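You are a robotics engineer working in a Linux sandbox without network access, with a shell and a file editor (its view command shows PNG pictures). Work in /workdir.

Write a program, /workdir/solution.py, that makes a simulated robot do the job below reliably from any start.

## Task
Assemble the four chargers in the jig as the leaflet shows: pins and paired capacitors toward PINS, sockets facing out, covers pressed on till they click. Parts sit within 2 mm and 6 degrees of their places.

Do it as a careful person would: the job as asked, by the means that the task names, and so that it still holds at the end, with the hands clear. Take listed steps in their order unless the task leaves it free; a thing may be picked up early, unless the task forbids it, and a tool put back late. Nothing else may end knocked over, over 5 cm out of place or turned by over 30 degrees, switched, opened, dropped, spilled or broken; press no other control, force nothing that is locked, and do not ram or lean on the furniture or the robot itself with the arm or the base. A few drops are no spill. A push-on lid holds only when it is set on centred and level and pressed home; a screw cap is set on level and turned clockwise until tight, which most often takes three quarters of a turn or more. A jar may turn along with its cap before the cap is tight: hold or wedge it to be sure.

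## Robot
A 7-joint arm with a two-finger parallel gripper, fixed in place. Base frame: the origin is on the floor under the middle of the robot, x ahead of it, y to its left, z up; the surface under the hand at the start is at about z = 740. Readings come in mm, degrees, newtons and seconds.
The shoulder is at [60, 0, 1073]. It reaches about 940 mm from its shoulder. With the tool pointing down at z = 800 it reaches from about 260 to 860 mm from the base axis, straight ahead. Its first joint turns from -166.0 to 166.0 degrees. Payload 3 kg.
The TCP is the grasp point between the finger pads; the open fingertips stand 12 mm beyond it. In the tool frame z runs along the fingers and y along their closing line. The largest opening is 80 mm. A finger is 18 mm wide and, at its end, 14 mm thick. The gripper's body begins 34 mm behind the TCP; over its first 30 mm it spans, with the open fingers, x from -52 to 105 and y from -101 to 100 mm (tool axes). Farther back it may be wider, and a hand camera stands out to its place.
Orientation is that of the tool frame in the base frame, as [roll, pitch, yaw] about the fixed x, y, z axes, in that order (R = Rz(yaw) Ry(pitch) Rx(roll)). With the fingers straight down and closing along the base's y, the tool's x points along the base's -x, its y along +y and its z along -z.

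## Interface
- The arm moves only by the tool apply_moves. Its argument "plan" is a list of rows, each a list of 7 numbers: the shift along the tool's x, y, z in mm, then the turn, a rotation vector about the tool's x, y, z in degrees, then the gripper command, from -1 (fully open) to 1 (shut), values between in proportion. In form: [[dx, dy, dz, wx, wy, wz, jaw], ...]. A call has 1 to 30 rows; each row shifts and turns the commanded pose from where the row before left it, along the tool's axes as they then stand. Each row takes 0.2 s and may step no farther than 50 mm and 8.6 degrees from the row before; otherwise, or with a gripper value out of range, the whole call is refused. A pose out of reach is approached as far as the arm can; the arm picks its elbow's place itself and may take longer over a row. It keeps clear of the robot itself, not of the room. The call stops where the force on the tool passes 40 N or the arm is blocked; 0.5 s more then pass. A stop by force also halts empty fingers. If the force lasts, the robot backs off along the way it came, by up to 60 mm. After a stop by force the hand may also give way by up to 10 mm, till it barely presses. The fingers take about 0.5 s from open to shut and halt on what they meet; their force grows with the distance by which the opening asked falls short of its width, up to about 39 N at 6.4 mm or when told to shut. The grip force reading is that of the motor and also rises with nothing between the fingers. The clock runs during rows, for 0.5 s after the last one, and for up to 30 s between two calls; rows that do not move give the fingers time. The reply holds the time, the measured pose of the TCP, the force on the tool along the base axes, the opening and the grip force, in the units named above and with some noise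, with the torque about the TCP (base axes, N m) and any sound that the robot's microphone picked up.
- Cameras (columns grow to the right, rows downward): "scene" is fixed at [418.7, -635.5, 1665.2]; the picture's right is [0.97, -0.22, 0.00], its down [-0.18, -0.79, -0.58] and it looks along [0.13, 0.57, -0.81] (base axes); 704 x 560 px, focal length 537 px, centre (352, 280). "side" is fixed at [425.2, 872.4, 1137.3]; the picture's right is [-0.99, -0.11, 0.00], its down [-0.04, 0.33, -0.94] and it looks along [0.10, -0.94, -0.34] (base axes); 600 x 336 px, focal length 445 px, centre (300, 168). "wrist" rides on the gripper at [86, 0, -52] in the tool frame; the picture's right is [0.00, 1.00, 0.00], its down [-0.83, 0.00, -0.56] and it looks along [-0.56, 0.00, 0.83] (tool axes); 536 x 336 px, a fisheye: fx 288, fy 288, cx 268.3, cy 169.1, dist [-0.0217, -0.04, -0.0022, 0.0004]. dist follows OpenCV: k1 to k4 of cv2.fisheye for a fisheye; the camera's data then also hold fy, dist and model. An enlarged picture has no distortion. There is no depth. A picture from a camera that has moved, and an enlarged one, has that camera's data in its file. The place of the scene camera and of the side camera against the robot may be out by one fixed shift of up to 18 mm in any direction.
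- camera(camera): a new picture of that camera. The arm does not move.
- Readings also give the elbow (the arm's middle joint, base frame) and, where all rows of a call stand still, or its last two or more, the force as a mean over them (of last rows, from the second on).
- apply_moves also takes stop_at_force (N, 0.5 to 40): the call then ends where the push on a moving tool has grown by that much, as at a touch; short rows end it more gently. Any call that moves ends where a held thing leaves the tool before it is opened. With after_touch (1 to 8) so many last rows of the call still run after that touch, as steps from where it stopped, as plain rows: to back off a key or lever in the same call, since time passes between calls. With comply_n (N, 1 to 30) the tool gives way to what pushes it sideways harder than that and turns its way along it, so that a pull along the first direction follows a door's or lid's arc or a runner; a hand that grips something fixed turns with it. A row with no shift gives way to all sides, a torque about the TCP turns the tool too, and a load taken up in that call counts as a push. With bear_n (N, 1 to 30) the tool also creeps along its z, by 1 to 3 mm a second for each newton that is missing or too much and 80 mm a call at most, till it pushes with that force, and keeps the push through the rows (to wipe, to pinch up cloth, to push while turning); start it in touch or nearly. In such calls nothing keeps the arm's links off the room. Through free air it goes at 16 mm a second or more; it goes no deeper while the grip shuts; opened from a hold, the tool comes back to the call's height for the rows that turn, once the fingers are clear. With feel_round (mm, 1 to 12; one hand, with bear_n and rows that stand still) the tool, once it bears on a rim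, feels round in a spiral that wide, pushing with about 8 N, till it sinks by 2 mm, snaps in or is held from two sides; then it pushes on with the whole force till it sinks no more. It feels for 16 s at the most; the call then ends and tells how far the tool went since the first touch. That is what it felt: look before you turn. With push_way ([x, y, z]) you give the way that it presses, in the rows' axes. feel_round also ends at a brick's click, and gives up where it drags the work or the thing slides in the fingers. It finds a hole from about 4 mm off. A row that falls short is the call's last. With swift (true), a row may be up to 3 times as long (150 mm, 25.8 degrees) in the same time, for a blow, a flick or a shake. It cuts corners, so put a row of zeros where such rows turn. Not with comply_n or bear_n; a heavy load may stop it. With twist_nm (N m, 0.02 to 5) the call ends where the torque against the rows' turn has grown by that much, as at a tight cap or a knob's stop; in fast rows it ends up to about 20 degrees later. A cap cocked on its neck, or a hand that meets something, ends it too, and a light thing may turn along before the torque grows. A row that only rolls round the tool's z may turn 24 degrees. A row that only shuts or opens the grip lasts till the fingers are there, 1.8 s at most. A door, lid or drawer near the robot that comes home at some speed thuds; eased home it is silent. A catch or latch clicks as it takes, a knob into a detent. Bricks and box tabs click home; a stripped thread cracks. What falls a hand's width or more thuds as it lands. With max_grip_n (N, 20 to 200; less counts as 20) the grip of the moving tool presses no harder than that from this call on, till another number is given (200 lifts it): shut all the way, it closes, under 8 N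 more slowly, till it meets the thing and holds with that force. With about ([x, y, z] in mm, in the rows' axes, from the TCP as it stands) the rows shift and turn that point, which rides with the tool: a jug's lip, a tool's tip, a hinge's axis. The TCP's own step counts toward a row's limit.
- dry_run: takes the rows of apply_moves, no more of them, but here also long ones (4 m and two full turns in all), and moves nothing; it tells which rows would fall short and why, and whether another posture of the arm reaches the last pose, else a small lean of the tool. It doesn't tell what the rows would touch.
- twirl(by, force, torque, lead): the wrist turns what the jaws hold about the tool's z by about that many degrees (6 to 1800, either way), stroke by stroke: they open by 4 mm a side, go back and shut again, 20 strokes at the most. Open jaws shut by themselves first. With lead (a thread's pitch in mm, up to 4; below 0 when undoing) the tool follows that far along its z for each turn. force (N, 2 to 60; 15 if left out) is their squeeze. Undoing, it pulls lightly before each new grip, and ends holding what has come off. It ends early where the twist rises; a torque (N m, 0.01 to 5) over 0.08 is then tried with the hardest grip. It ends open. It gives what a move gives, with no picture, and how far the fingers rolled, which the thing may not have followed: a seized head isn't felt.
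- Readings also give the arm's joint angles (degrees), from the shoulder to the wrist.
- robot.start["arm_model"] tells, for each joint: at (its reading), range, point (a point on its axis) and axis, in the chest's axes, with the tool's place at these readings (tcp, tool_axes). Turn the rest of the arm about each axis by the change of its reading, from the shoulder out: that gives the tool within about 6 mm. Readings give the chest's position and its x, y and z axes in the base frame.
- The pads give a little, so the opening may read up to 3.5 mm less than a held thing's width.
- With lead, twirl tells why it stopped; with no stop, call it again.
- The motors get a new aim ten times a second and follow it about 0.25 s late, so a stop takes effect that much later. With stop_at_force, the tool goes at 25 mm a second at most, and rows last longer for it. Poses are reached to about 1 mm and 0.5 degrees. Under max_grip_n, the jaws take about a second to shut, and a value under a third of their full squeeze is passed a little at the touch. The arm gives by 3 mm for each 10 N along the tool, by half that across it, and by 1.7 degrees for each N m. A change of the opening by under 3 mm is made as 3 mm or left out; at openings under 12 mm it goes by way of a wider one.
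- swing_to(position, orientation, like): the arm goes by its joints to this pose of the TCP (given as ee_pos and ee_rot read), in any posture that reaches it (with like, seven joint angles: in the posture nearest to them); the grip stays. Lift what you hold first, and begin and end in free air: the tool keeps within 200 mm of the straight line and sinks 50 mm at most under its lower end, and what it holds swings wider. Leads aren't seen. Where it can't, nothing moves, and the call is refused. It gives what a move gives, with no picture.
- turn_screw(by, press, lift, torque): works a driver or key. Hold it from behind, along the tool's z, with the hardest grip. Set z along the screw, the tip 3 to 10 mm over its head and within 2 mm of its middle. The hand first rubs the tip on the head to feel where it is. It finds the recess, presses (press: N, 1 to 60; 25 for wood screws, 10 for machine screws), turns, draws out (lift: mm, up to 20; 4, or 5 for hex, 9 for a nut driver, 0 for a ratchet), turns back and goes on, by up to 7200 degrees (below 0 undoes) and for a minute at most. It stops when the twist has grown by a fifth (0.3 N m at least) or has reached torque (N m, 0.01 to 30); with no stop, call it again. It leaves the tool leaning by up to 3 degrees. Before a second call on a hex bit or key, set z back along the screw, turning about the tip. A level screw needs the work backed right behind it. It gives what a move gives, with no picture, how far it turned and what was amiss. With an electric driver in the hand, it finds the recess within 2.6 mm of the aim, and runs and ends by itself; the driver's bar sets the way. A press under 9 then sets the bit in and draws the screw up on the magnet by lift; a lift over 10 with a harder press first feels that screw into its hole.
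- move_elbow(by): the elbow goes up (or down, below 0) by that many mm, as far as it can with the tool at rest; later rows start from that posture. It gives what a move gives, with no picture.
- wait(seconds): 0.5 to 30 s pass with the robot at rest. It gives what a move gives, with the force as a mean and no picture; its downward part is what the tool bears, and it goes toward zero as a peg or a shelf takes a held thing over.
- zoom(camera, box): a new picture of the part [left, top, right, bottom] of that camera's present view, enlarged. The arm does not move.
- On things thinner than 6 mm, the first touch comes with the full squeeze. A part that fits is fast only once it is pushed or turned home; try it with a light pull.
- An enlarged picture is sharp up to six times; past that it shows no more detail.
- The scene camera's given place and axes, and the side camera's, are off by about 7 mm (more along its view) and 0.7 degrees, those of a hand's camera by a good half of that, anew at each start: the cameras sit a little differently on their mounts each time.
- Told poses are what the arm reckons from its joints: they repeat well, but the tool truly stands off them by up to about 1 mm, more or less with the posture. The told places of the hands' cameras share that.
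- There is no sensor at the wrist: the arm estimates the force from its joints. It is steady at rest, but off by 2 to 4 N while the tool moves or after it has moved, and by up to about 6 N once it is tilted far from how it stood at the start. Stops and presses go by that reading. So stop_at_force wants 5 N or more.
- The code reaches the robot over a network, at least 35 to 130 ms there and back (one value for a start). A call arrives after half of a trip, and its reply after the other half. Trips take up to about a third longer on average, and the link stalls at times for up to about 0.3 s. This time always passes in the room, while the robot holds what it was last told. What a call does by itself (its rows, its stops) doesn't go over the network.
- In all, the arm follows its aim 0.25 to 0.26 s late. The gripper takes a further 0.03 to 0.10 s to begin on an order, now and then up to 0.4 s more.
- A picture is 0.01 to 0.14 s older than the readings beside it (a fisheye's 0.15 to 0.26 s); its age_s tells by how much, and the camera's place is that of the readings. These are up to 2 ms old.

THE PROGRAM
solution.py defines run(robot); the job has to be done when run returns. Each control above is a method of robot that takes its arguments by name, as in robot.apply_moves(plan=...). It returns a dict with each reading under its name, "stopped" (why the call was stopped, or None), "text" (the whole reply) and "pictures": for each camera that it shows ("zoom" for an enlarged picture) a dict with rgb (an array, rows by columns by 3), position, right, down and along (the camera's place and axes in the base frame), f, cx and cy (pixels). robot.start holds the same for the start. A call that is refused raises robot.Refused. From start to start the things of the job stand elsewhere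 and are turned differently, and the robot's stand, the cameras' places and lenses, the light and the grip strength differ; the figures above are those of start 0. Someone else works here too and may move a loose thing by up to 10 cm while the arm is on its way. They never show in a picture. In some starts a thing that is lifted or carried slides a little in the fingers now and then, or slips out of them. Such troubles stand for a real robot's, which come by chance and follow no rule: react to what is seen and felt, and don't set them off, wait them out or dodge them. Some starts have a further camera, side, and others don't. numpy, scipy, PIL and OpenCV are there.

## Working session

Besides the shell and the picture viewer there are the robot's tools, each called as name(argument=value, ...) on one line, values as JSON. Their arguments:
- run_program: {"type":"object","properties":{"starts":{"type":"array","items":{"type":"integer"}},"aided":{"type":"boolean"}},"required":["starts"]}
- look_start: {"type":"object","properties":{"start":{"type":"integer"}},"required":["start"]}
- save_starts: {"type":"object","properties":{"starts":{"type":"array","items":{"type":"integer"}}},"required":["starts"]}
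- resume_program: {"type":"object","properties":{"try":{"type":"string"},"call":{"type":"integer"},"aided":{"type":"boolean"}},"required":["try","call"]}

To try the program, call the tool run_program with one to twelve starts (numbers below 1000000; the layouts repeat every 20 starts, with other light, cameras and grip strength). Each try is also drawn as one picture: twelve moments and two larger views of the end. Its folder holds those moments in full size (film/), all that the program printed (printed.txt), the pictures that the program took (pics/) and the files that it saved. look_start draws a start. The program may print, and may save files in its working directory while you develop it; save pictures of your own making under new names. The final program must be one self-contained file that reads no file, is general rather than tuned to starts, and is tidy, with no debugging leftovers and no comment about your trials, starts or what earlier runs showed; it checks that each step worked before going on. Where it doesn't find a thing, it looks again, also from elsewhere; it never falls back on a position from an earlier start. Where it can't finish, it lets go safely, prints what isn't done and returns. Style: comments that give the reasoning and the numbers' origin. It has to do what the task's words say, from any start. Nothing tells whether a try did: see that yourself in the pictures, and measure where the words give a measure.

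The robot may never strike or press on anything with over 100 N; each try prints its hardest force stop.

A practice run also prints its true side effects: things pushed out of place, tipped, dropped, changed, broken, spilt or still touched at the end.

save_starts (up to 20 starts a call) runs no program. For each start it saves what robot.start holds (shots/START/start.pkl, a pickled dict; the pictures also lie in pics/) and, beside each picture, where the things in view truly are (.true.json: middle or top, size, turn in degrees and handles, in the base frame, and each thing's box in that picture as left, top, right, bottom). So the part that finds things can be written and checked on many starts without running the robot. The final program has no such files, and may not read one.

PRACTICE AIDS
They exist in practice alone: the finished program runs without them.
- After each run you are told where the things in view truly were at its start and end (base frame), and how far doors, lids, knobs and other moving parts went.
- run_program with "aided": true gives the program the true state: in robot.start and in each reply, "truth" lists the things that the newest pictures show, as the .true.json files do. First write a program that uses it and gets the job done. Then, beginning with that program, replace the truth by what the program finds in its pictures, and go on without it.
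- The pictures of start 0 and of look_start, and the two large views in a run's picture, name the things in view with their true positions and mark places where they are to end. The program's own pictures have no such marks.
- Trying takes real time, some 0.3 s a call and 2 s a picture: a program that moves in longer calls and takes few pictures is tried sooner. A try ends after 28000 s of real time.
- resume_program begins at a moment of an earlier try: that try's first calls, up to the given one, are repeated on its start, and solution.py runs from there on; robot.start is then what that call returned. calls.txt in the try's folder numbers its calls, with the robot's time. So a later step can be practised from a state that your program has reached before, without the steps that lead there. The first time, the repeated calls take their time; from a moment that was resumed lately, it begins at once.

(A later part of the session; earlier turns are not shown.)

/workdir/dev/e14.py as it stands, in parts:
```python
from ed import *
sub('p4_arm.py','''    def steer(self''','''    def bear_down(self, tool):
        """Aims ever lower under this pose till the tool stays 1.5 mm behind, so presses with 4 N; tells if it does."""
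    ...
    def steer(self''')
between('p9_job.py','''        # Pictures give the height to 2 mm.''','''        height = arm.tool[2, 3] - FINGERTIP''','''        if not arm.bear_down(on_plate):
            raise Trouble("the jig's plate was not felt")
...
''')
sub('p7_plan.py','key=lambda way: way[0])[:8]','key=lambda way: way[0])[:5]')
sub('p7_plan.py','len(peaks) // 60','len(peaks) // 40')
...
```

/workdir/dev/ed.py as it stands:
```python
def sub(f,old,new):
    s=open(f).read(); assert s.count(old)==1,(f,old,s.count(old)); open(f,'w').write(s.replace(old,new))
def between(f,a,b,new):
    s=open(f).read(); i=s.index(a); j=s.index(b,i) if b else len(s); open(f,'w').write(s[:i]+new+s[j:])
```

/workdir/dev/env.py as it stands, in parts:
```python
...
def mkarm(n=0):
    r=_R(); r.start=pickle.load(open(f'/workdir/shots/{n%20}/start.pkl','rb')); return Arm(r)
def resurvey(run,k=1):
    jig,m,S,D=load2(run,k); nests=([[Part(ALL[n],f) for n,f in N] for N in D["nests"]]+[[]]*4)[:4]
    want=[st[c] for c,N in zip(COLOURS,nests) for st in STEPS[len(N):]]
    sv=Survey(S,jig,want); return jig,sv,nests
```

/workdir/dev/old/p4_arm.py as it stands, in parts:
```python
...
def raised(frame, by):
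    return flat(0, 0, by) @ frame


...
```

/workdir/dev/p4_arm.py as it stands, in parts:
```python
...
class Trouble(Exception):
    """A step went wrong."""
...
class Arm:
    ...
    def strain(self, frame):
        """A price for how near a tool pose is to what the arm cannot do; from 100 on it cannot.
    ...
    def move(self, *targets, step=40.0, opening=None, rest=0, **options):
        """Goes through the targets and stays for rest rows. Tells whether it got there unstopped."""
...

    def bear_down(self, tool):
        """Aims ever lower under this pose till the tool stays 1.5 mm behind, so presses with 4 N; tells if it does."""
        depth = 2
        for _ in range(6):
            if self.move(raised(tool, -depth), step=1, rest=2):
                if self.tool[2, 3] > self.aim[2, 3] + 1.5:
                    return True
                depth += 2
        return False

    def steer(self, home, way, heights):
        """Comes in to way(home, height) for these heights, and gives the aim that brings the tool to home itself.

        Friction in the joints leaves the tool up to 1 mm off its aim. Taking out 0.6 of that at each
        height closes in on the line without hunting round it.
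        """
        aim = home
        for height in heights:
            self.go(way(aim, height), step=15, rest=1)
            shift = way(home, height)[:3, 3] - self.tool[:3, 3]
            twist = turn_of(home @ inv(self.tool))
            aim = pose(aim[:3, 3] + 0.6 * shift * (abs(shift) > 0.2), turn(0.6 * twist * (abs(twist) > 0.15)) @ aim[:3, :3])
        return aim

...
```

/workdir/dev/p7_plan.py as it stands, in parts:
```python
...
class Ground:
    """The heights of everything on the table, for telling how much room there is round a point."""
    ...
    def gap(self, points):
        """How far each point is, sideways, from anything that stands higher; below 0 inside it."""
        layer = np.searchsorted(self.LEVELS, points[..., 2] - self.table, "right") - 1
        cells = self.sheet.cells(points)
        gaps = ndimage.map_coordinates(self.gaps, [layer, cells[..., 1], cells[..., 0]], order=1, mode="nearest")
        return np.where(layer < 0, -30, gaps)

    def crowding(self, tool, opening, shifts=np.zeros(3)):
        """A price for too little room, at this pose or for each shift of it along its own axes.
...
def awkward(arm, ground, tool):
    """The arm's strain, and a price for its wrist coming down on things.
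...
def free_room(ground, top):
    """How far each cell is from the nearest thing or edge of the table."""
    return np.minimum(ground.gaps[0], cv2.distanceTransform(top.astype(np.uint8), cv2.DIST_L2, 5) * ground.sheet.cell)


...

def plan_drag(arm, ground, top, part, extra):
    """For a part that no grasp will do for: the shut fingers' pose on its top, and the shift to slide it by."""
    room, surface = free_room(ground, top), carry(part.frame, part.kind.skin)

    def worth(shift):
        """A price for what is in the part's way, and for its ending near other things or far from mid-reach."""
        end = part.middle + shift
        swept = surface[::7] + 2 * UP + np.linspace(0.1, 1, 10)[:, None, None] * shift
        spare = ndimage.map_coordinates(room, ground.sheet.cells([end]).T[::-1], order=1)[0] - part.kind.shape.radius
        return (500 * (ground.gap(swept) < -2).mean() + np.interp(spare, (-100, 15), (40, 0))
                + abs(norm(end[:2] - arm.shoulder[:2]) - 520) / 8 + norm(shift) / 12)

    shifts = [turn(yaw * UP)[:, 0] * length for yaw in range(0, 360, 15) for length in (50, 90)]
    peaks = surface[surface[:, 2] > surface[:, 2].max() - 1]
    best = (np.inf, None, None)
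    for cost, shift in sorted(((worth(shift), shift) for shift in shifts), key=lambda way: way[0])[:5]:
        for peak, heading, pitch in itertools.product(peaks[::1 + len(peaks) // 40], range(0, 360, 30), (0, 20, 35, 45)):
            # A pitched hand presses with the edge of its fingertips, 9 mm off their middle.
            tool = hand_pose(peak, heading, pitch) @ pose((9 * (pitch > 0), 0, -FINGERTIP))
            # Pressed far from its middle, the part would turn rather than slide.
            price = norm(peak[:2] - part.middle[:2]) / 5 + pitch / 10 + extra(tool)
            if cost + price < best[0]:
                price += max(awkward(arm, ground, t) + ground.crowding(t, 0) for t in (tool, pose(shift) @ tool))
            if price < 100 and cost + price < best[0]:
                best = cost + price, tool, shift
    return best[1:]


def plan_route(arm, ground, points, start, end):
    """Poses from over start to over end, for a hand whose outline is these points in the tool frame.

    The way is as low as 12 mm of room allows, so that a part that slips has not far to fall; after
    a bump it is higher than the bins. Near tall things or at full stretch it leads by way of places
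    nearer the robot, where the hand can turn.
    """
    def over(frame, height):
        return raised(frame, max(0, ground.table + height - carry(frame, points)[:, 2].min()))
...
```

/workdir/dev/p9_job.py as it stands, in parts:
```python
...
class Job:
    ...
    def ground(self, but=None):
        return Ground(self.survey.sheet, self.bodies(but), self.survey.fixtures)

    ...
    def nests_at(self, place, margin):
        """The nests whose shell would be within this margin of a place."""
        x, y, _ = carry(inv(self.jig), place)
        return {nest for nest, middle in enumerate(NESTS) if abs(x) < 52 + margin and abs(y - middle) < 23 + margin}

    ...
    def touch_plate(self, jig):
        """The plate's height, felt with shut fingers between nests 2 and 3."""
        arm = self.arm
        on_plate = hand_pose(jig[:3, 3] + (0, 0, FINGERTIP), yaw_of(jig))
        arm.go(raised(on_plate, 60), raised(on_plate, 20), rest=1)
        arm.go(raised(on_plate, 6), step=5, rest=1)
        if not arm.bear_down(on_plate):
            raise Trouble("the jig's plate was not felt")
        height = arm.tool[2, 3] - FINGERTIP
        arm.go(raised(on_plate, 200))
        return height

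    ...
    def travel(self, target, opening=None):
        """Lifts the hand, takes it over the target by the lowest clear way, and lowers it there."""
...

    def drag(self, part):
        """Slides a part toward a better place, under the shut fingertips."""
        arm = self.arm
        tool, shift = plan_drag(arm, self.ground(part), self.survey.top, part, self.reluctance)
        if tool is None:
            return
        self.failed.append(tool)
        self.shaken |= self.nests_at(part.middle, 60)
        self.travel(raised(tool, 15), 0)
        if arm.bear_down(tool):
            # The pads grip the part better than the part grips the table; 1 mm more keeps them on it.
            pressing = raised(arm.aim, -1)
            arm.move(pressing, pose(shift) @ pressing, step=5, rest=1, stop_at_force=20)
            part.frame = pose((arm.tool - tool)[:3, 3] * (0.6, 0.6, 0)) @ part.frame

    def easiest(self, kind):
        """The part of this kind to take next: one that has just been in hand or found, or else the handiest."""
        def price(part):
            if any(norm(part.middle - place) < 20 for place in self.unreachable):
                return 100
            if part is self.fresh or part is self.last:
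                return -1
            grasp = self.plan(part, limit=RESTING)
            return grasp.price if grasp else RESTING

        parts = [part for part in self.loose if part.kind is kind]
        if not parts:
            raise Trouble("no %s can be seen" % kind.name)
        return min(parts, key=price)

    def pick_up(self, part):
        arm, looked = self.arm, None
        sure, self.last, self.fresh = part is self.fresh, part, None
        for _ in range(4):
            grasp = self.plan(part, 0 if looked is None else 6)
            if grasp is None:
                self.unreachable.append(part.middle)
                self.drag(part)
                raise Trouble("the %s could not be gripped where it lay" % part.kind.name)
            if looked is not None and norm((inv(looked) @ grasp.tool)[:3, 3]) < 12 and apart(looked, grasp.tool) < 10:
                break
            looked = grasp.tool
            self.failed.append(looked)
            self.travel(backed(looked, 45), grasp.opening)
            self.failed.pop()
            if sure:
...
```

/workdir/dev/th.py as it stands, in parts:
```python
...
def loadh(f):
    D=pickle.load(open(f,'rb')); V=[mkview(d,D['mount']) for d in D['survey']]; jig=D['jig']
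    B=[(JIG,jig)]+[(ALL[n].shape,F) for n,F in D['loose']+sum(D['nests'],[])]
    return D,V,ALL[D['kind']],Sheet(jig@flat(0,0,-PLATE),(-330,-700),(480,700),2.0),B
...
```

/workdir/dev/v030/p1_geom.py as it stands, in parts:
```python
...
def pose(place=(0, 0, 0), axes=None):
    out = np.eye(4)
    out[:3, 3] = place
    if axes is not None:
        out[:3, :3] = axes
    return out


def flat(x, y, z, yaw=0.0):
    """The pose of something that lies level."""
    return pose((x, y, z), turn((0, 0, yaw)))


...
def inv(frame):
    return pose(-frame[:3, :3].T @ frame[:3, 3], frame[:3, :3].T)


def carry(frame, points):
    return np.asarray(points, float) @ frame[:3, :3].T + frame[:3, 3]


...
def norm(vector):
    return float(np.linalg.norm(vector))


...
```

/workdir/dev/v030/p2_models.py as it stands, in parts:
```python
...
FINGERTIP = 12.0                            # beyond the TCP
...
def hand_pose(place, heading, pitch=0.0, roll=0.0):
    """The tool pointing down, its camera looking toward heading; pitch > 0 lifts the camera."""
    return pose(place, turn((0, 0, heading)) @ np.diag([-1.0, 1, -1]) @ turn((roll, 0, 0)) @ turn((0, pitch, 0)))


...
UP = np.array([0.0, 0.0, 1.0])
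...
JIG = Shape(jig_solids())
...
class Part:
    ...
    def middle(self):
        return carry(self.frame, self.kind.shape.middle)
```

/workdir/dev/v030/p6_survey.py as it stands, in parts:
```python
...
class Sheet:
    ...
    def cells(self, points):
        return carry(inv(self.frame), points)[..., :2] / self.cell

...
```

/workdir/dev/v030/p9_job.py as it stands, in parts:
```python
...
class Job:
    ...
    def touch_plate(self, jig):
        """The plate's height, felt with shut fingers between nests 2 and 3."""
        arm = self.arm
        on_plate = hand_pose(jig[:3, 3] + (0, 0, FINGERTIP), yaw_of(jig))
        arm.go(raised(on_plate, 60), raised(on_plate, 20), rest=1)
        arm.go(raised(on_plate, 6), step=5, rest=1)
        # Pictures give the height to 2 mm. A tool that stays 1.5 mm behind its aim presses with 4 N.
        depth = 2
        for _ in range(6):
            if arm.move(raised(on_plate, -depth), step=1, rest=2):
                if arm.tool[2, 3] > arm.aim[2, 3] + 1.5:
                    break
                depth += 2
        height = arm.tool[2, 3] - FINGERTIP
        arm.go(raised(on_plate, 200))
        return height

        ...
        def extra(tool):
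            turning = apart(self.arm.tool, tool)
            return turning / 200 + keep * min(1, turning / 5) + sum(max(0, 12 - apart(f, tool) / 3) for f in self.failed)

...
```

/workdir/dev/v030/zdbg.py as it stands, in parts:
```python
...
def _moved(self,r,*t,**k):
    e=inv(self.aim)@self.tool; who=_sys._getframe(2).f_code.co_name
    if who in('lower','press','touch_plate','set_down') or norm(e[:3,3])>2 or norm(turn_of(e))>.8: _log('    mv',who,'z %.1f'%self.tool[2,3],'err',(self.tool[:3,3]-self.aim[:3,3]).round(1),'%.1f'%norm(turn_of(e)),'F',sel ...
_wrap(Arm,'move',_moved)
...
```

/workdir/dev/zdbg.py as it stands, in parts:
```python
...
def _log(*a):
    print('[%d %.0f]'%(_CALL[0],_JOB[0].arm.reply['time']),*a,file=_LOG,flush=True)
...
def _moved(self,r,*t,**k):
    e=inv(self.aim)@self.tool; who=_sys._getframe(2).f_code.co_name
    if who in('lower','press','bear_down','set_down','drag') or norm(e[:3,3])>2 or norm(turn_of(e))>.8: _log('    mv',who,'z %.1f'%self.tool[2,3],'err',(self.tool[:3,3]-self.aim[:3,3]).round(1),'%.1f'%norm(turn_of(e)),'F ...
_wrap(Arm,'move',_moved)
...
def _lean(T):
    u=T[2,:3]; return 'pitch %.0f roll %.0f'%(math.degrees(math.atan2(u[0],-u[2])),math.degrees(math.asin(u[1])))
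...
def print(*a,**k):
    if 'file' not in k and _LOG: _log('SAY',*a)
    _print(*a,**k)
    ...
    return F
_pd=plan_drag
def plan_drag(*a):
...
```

```bash
cd /workdir/dev; head -60 /workdir/runs/034_start199/log.txt | cut -c1-170; sed -n '570,582p' /workdir/runs/032_start199/calls.txt; grep -B12 -m1 '==  black cover 4' /workdir/runs/032_start199/log.txt | cut -c1-140
```

```text
[9 1023] HUNT 1 black cover 4 views None 184s
[50 1097] survey 1 of 1 []
[50 1097] ==  black cover 4
[50 1097] SAY DRAG (array([888., 204., 770.]), 'pitch 45 roll 0', array([-87., -23.,   0.])) 11s
[51 1133]     mv go z 789.8 err [ 0.3 -2.3  4.7] 0.4 F [-2.3, -5.8, 6.3] 45.6
[52 1139]     mv bear_down z 779.5 err [ 4.8 -0.4 11.3] 1.1 F [4.6, -6.3, 20.7] 45.6
[53 1144]     mv drag z 766.5 err [ 2.   2.  -0.7] 0.5 F [3.9, -1.5, 5.8] 45.6
[53 1144] SAY Setback: the black cover could not be gripped where it lay.
[54 1145]     mv free_hand z 802.1 err [-0.5  2.4 -5.1] 0.4 F [1.1, -2.6, -1.8] 45.6
[56 1154]     mv go z 926.0 err [-0.6  3.5 -4.9] 0.6 F [0.5, -2.8, -0.9] 45.6
[63 1167] HUNT 2 black cover 4 views None 272s
[65 1205]     mv go z 961.1 err [-1.9  1.5 -2. ] 0.5 F [-0.7, -1.6, -1.3] 45.6
[78 1216]     mv go z 968.1 err [ 2.   0.7 -0.8] 0.2 F [-0.3, -1.9, -1.1] 45.6
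[84 1222]     mv go z 969.2 err [-1.  -2.3  0.2] 0.4 F [0.0, -1.9, -1.8] 45.6
[104 1241] survey 1 of 1 []
[104 1241] ==  black cover 4
[104 1241] SAY DRAG (array([908., 214., 768.]), 'pitch 35 roll 0', array([-48., -13.,   0.])) 24s
[106 1282]     mv bear_down z 779.7 err [ 2.5  0.7 13.7] 1.0 F [-1.6, -4.1, 17.6] 45.6
[107 1285]     mv drag z 772.9 err [1.5 1.8 7.9] 1.0 F [0.9, -0.6, 10.8] 45.6
[107 1285] SAY Setback: the black cover could not be gripped where it lay.
[115 1306] HUNT 3 black cover 3 views None 204s
[156 1381] survey 1 of 1 []
[156 1381] ==  black cover 4
[156 1381] SAY DRAG (array([885., 192., 768.]), 'pitch 35 roll 0', array([-87., -23.,   0.])) 15s
[157 1417]     mv go z 788.1 err [ 0.5 -0.2  4.7] 0.2 F [-1.1, -4.6, 4.9] 45.6
[158 1422]     mv bear_down z 778.1 err [ 3.7  0.1 11.7] 1.1 F [2.5, -7.4, 21.3] 45.6
[159 1427]     mv drag z 766.1 err [1.5 1.5 0.6] 0.3 F [3.1, -1.8, 6.4] 45.6
[159 1427] SAY Setback: the black cover could not be gripped where it lay.
[160 1428]     mv free_hand z 800.7 err [-0.9  0.7 -4.8] 0.2 F [0.9, -2.9, -1.4] 45.6
[162 1438]     mv go z 877.3 err [-0.2  0.5 -4.1] 0.2 F [-0.3, -2.6, -1.7] 45.6
[169 1452] HUNT 4 black cover 4 views None 260s
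[175 1495]     mv go z 963.5 err [0.2 2.  0.4] 0.3 F [-0.3, -2.3, -2.0] 45.6
[210 1526] survey 1 of 1 []
[210 1526] ==  black cover 4
[210 1526] SAY DRAG (array([890., 230., 768.]), 'pitch 35 roll 0', array([-48., -13.,   0.])) 15s
[212 1567]     mv bear_down z 776.4 err [ 1.8  0.1 10.1] 0.5 F [-1.5, -1.8, 12.1] 45.6
[213 1570]     mv drag z 770.8 err [ 0.9 -0.3  5.4] 0.8 F [1.9, -3.2, 4.9] 45.6
[213 1570] SAY Setback: the black cover could not be gripped where it lay.
[221 1594] HUNT 5 black cover 3 views None 174s
[262 1667] survey 1 of 1 []
[262 1667] ==  black cover 4
[262 1667] SAY DRAG (array([889., 193., 768.]), 'pitch 20 roll 0', array([-87., -23.,   0.])) 16s
[264 1708]     mv bear_down z 775.8 err [ 2.6 -0.7  9.8] 1.0 F [2.1, -2.9, 11.2] 45.6
[265 1713]     mv drag z 767.0 err [ 0.3 -0.3  2. ] 0.2 F [2.7, -1.8, 2.1] 45.6
[265 1713] SAY Setback: the black cover could not be gripped where it lay.
[275 1736] HUNT 6 black cover 4 views None 222s
[316 1812] survey 1 of 1 []
[316 1812] ==  black cover 4
[316 1812] SAY DRAG (array([891., 203., 768.]), 'pitch 45 roll 0', array([-87., -23.,   0.])) 22s
[317 1847]     mv go z 791.3 err [ 1.1 -1.6  3.1] 0.2 F [2.6, -3.0, 2.1] 45.6
[318 1848]     mv go z 787.0 err [ 0.  -0.   3.6] 0.3 F [-0.2, -4.2, 8.6] 45.6
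[319 1854]     mv bear_down z 776.9 err [ 3.8 -1.  10.5] 1.5 F [5.3, -6.7, 21.3] 45.9
[320 1858]     mv drag z 766.1 err [2.  1.5 0.7] 0.3 F [6.5, -0.8, 9.2] 45.9
[320 1858] SAY Setback: the black cover could not be gripped where it lay.
[321 1860]     mv free_hand z 800.0 err [-0.8  0.9 -5.5] 0.4 F [1.9, -2.5, -1.5] 45.9
[323 1869]     mv go z 925.0 err [-0.7  1.6 -6. ] 0.2 F [0.7, -2.6, -1.5] 45.9
[330 1883] HUNT 7 black cover 4 views None 212s
[371 1957] survey 1 of 1 []
[371 1957] ==  black cover 4
[371 1957] SAY ABORT
570 992.4 s apply_moves
571 993.5 s apply_moves
572 995.1 s apply_moves
573 997.9 s apply_moves
574 999.3 s apply_moves
575 1000.5 s apply_moves
576 1002.3 s apply_moves
577 1038.3 s apply_moves
578 1040.8 s apply_moves
579 1045.7 s apply_moves
580 1047.2 s apply_moves
581 1055.1 s apply_moves
582 1057.9 s apply_moves
[563 984]    fit 161 align_jig 0.88 | -0.2 0.1 0.1 0.0 0.0 -0.0
[563 984]    fit 162 line_up 0.76 | 0.4 0.1 -0.1 0.0 -0.0 0.1
[565 986]    fit 163 line_up_hold 0.75 | 0.3 -0.4 0.3 -0.1 -0.6 -0.2
[565 986]    fit 164 align_jig 0.89 | -0.2 0.0 0.2 0.0 0.0 0.0
[565 986]    fit 165 line_up 0.78 | 0.1 0.0 -0.1 0.0 -0.0 -0.0
[569 991]    steered [-0.85  0.24 -0.4 ] [ 0.15 -0.   -0.09]
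[570 992]     mv lower z 786.8 err [-0.3  0.2 -0.2] 0.1 F [0.1, -2.7, -0.7] 45.3
[571 994]     mv lower z 784.6 err [-0.4  0.1  0.1] 0.1 F [-0.5, -2.7, -0.8] 45.3
[572 995]     mv lower z 780.1 err [-0.1  0.4  0.4] 0.1 F [0.3, -1.9, -0.7] 45.3
[572 995]  lowered [0.3 0.5 2.6]
[573 995]   ! None snap  45.3 [572. 352. 778.]
[573 998]     mv press z 778.4 err [-0.2  0.  11.2] 0.3 F [-7.4, -7.8, 22.3] 45.3
[576 1002] ==  black cover 4
```

resume_program(try="032_start199", call=576)

```text
start 199: the program crashed; ended at 1456 s after 89 calls; force stops 0; side effects: none; picture: runs/035_start199/film.png
truly, at the start (base frame, mm): white lower shell middle [421.0, 664.0, 747.0], turned 131.0 degrees; charger board middle [219.0, 567.0, 749.0], turned -49.0 degrees; flat pin block middle [628.0, 617.0, 749.0], turned -67.0 degrees; white socket block middle [562.0, 691.0, 749.0], turned -29.0 degrees; white lower shell middle [283.0, 520.0, 747.0], turned -29.0 degrees; charger board middle [734.0, 7.0, 749.0], turned -58.0 degrees; flat pin block middle [784.0, 277.0, 749.0], turned 113.0 degrees; white socket block middle [331.0, 456.0, 749.0], turned 134.0 degrees; black lower shell middle [202.0, 699.0, 747.0], turned 84.0 degrees; charger board middle [331.0, 790.0, 749.0], turned -76.0 degrees; round pin block middle [529.0, 612.0, 749.0], turned 130.0 degrees; black socket block middle [681.0, 481.0, 749.0], turned 32.0 degrees; black lower shell middle [320.0, 377.0, 747.0], turned -137.0 degrees; charger board middle [806.0, 149.0, 749.0], turned 177.0 degrees; round pin block middle [601.0, 553.0, 749.0], turned -36.0 degrees; black socket block middle [429.0, 233.0, 749.0], turned -144.0 degrees
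truly, at the end (base frame, mm): white lower shell middle [469.0, 451.0, 757.0], turned -45.0 degrees; flat pin block middle [557.0, 439.0, 762.0], turned -45.0 degrees; white socket block middle [487.0, 369.0, 762.0], turned 135.0 degrees; white lower shell middle [519.0, 401.0, 757.0], turned -45.0 degrees; flat pin block middle [506.0, 489.0, 762.0], turned -45.0 degrees; white socket block middle [436.0, 419.0, 762.0], turned 135.0 degrees; black lower shell middle [570.0, 350.0, 757.0], turned 135.0 degrees; charger board middle [620.0, 298.0, 761.0], turned -45.0 degrees; round pin block middle [666.0, 343.0, 762.0], turned -45.0 degrees; black socket block middle [538.0, 318.0, 762.0], turned 135.0 degrees; black lower shell middle [621.0, 298.0, 757.0], turned 135.0 degrees; round pin block middle [615.0, 396.0, 762.0], turned -45.0 degrees; black socket block middle [588.0, 266.0, 762.0], turned 135.0 degrees; white cover middle [519.0, 401.0, 768.0], turned -45.0 degrees; white cover middle [469.0, 451.0, 768.0], turned -45.0 degrees; black cover middle [570.0, 350.0, 768.0], turned -45.0 degrees
Setback: the black cover could not be gripped where it lay.
Setback: the black cover could not be gripped where it lay.
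Setback: the black cover could not be gripped where it lay.
Setback: the black cover could not be gripped where it lay.
Setback: the black cover could not be gripped where it lay.
Setback: the black cover could not be gripped where it lay.
Nest 1: assembled.
Nest 2: assembled.
Nest 3: assembled.
Nest 4: not done, it lacks black cover.
Traceback (most recent call last):
  File "solution.py", line 2170, in run
    _run0(r)
    ~~~~~^^^
  File "solution.py", line 2049, in run
    job.work()
    ~~~~~~~~^^
  File "solution.py", line 2026, in work
    self.add(*step)
    ~~~~~~~~^^^^^^^
  File "solution.py", line 2083, in g
    if before: before(self,*a,**k)
               ~~~~~~^^^^^^^^^^^^^
  File "solution.py", line 2113, in _add
    if _GO[k,n]>ABORT: _log('SAY ABORT'); raise SystemError('dev abort')
                                          ^^^^^^^^^^^^^^^^^^^^^^^^^^^^^^
SystemError: dev abort
```

```bash
cd /workdir/dev; head -60 /workdir/runs/035_start199/log.txt | cut -c1-170
```

```text
[8 1024] HUNT 1 black cover 4 views ('off', array([69., 19., -4.]), 'up', array([-0.  ,  0.02,  1.  ]), '0.74') 96s
[8 1024] ==  black cover 4
[8 1024] SAY DRAG (array([885., 216., 768.]), 'pitch 45 roll 0', array([-87., -23.,   0.])) 19s
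[10 1062]     mv bear_down z 768.4 err [ 0.7 -0.   2.2] 0.2 F [1.1, -2.9, 2.8] 0.0
[11 1067]     mv drag z 765.7 err [0.2 0.5 0.5] 0.2 F [1.0, -2.8, -1.0] 0.0
[11 1067] SAY Setback: the black cover could not be gripped where it lay.
[21 1091] HUNT 2 black cover 4 views ('off', array([53., 13., -4.]), 'up', array([-0.  ,  0.02,  1.  ]), '0.74') 25s
[21 1091] ==  black cover 4
[21 1091] SAY DRAG (array([905., 222., 769.]), 'pitch 35 roll 0', array([-48., -13.,   0.])) 26s
[23 1129]     mv bear_down z 768.8 err [ 0.8 -0.3  2.1] 0.3 F [1.1, -3.4, 2.1] 0.0
[24 1132]     mv drag z 766.0 err [-0.2 -0.1  0.3] 0.1 F [-0.1, -4.0, 0.6] 0.0
[24 1132] SAY Setback: the black cover could not be gripped where it lay.
[32 1154] HUNT 3 black cover 3 views ('off', array([24.,  6., -3.]), 'up', array([-0.01, -0.01,  1.  ]), '0.75') 20s
[32 1154] ==  black cover 4
[32 1154] SAY DRAG (array([883., 175., 768.]), 'pitch 20 roll 0', array([-87., -23.,   0.])) 24s
[34 1191]     mv bear_down z 768.0 err [ 0.5 -0.3  2. ] 0.3 F [-0.3, -4.0, 2.9] 0.0
[35 1196]     mv drag z 764.8 err [ 0.4 -0.6 -0.2] 0.3 F [0.4, -3.5, -0.4] 0.0
[35 1196] SAY Setback: the black cover could not be gripped where it lay.
[45 1222] HUNT 4 black cover 4 views ('off', array([52., 15., -4.]), 'up', array([-0.  ,  0.01,  1.  ]), '0.71') 30s
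[45 1222] ==  black cover 4
[45 1222] SAY DRAG (array([903., 229., 769.]), 'pitch 35 roll 0', array([-48., -13.,   0.])) 24s
[47 1259]     mv bear_down z 768.8 err [ 0.7 -0.6  2.3] 0.2 F [0.6, -3.2, 1.9] 0.0
[48 1262]     mv drag z 765.4 err [ 0.  -0.3 -0.1] 0.3 F [-0.3, -4.5, 0.3] 0.0
[48 1262] SAY Setback: the black cover could not be gripped where it lay.
[58 1289] HUNT 5 black cover 4 views ('off', array([18.,  5., -3.]), 'up', array([ 0.  , -0.02,  1.  ]), '0.75') 25s
[58 1289] ==  black cover 4
[58 1289] SAY DRAG (array([869., 209., 769.]), 'pitch 35 roll 0', array([-87., -23.,   0.])) 23s
[60 1326]     mv bear_down z 768.8 err [ 0.7 -0.   1.9] 0.1 F [0.3, -3.4, 2.5] 0.0
[61 1331]     mv drag z 766.3 err [-0.  -0.3  0.4] 0.2 F [0.8, -2.6, -1.3] 0.0
[61 1331] SAY Setback: the black cover could not be gripped where it lay.
[71 1355] HUNT 6 black cover 4 views ('off', array([53., 14., -3.]), 'up', array([-0.  , -0.01,  1.  ]), '0.70') 31s
[71 1355] ==  black cover 4
[71 1355] SAY DRAG (array([874., 205., 768.]), 'pitch 20 roll 0', array([-87., -23.,   0.])) 20s
[73 1392]     mv bear_down z 768.2 err [ 0.3 -0.4  1.9] 0.2 F [1.0, -3.1, 2.5] 0.0
[74 1397]     mv drag z 765.7 err [0.5 0.1 0.4] 0.2 F [0.1, -4.1, 0.2] 0.0
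[74 1397] SAY Setback: the black cover could not be gripped where it lay.
[84 1426] HUNT 7 black cover 4 views ('off', array([52., 13., -3.]), 'up', array([-0.  ,  0.01,  1.  ]), '0.73') 26s
[84 1426] ==  black cover 4
[84 1426] SAY ABORT
[87 1456] SAY Nest 1: assembled.
[87 1456] SAY Nest 2: assembled.
[87 1456] SAY Nest 3: assembled.
[87 1456] SAY Nest 4: not done, it lacks black cover.
```

```bash
cd /workdir/dev; cat > e15.py <<'EOF'
from ed import *
between('p7_plan.py','def plan_drag(','def plan_route(','''def pushes(arm, ground, top, part):
    """The likeliest ways to push a part to a better place: a price, the spot for a fingertip, and the shift."""
    room, surface = free_room(ground, top), carry(part.frame, part.kind.skin)
    ways = []
    for yaw, length in itertools.product(range(0, 360, 15), (55, 90)):
        way = flat(*part.middle[:2], 0, yaw)
        shift, end = length * way[:3, 0], carry(way, (length, 0, 0))
        # The part should meet nothing on its way, and end clear of other things and nearer to mid-reach.
        swept = surface[::7] + 2 * UP + np.linspace(0.1, 1, 10)[:, None, None] * shift
        spare = ndimage.map_coordinates(room, ground.sheet.cells([end]).T[::-1], order=1)[0] - part.kind.shape.radius
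        price = (500 * (ground.gap(swept) < -2).mean() + np.interp(spare, (-100, 15), (40, 0)) + length / 12
                 + abs(norm(end[:2] - arm.shoulder[:2]) - 520) / 8)
        local = carry(inv(way), surface)
        for aside, depth in itertools.product(range(-45, 46, 9), (10, 6)):
            # The finger comes down 12 mm behind the part; far off its middle it would turn it more than move it.
            lane = local[abs(local[:, 1] - aside) < 5]
            if len(lane):
                spot = carry(way, (lane[:, 0].min() - 12, aside, lane[:, 2].max() - depth))
                ways.append((price + abs(aside) / 6 + (10 - depth) / 2, spot, shift))
    return sorted(ways, key=lambda way: way[0])[:200]


def plan_push(arm, ground, top, part, extra):
    """For a part that no grasp will do for: the tool's pose behind it, its opening, and the shift; or None."""
    itself, best = Ground(ground.sheet, [part.body]), (np.inf, None)
    for cost, spot, shift in pushes(arm, ground, top, part):
        # Either the shut fingers push or one of the open ones, which stands 47 mm out and so can reach farther.
        for pitch, finger, heading in itertools.product((0, 25, 45), (0, -47, 47), range(0, 360, 15)):
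            price, opening = pitch / 10 + abs(finger) / 20, 80 * bool(finger)
            if cost + price >= best[0]:
                break
            # The lowest edge of a pitched fingertip is 9 mm off its middle.
            tool = hand_pose(spot, heading, pitch) @ pose((9 * bool(pitch), finger, -FINGERTIP))
            price += arm.strain(tool)
            if price < 100 and cost + price < best[0]:
                stops = [pose(share * shift) @ tool for share in (0, 0.25, 0.5, 0.75, 1)]
                price += (extra(tool) + itself.crowding(tool, opening) - arm.strain(tool)
                          + max(awkward(arm, ground, stop) + ground.crowding(stop, opening) for stop in stops))
            if price < 100 and cost + price < best[0]:
                best = cost + price, (tool, opening, shift)
    return best[1]


''')
between('p9_job.py','    def drag(self','    def easiest','''    def push(self, part):
        """Pushes a part toward a better place with a finger, if that can be done."""
        arm = self.arm
        way = plan_push(arm, self.ground(part), self.survey.top, part, self.reluctance)
        if way:
            tool, opening, shift = way
            self.failed.append(tool)
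            self.shaken |= self.nests_at(part.middle, 60)
            self.travel(raised(tool, 25), opening)
            if arm.move(tool, step=5, rest=1, stop_at_force=9):
                arm.move(pose(shift) @ tool, step=5, rest=1, stop_at_force=12)
                part.frame = pose(0.6 * shift) @ part.frame

''')
sub('p9_job.py','self.drag(part)','self.push(part)')
between('zdbg.py','_pd=plan_drag',None,'''_pd=plan_push
def plan_push(*a):
    t=_time.time(); r=_pd(*a); _log('SAY PUSH',r and (r[0][:3,3].round(),_lean(r[0]),r[1],r[2].round()),'%.0fs'%(_time.time()-t)); return r
''')
sub('zdbg.py',"'set_down','drag')","'set_down','push')")
sub('zdbg.py','ABORT=6','ABORT=5')
between('p4_arm.py','    def bear_down','    def steer','')
sub('p9_job.py','''        if not arm.bear_down(on_plate):
            raise Trouble("the jig's plate was not felt")
''','''        # Pictures give the height to 2 mm. A tool that stays 1.5 mm behind its aim presses with 4 N.
        depth = 2
        for _ in range(6):
            if arm.move(raised(on_plate, -depth), step=1, rest=2):
                if arm.tool[2, 3] > arm.aim[2, 3] + 1.5:
                    break
                depth += 2
''')
sub('zdbg.py',"'bear_down'","'touch_plate'")
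EOF
python3 e15.py; cat > t25.py <<'EOF'
from th import *
import env
def show(arm,g,sv,p):
    t=time.time(); r=plan_push(arm,g,sv.top,p,lambda t:0); print(p.middle,time.time()-t)
    if r: tool,op,sh=r; print('  ',tool[:3,3],tool[:3,2],tool[:3,1],op,sh,arm.strain(tool),g.crowding(tool,op),Ground(g.sheet,[p.body]).crowding(tool,op),carry(tool,[(0,47,12),(0,-47,12)]))
arm=mkarm(19)
jig,sv,nests=resurvey('031_start179',2); p=sv.parts[0]
g=Ground(sv.sheet,[(JIG,jig)]+[q.body for q in sum(nests,[])],sv.fixtures); show(arm,g,sv,p)
arm=mkarm(3)
jig,sv,nests=resurvey('031_start163',1)
D,V,kind,sheet,B=loadh('/workdir/runs/031_start163/hunt16.pkl'); p=Part(kind,D['found']); g=Ground(sheet,B,sv.fixtures); show(arm,g,sv,p)
EOF
python3 t25.py
```

```text
[904.54 226.27 747.15] 17.634929180145264
   [914.01 168.63 763.  ] [ 0.61 -0.35 -0.71] [-0.5  -0.87  0.  ] 80 [-90.   0.   0.] 51.672952883713094 3.1315994262695312 0.045993804931640625 [[897.86 123.68 754.51]
 [944.86 205.09 754.51]]
[601.27  82.91 766.26] 3.3947575092315674
   [665.33  73.91 785.59] [ 0.  0. -1.] [0. 1. 0.] 0 [-90.   0.   0.] 0.0 0.0 0.0 [[665.33 120.91 773.59]
 [665.33  26.91 773.59]]
```

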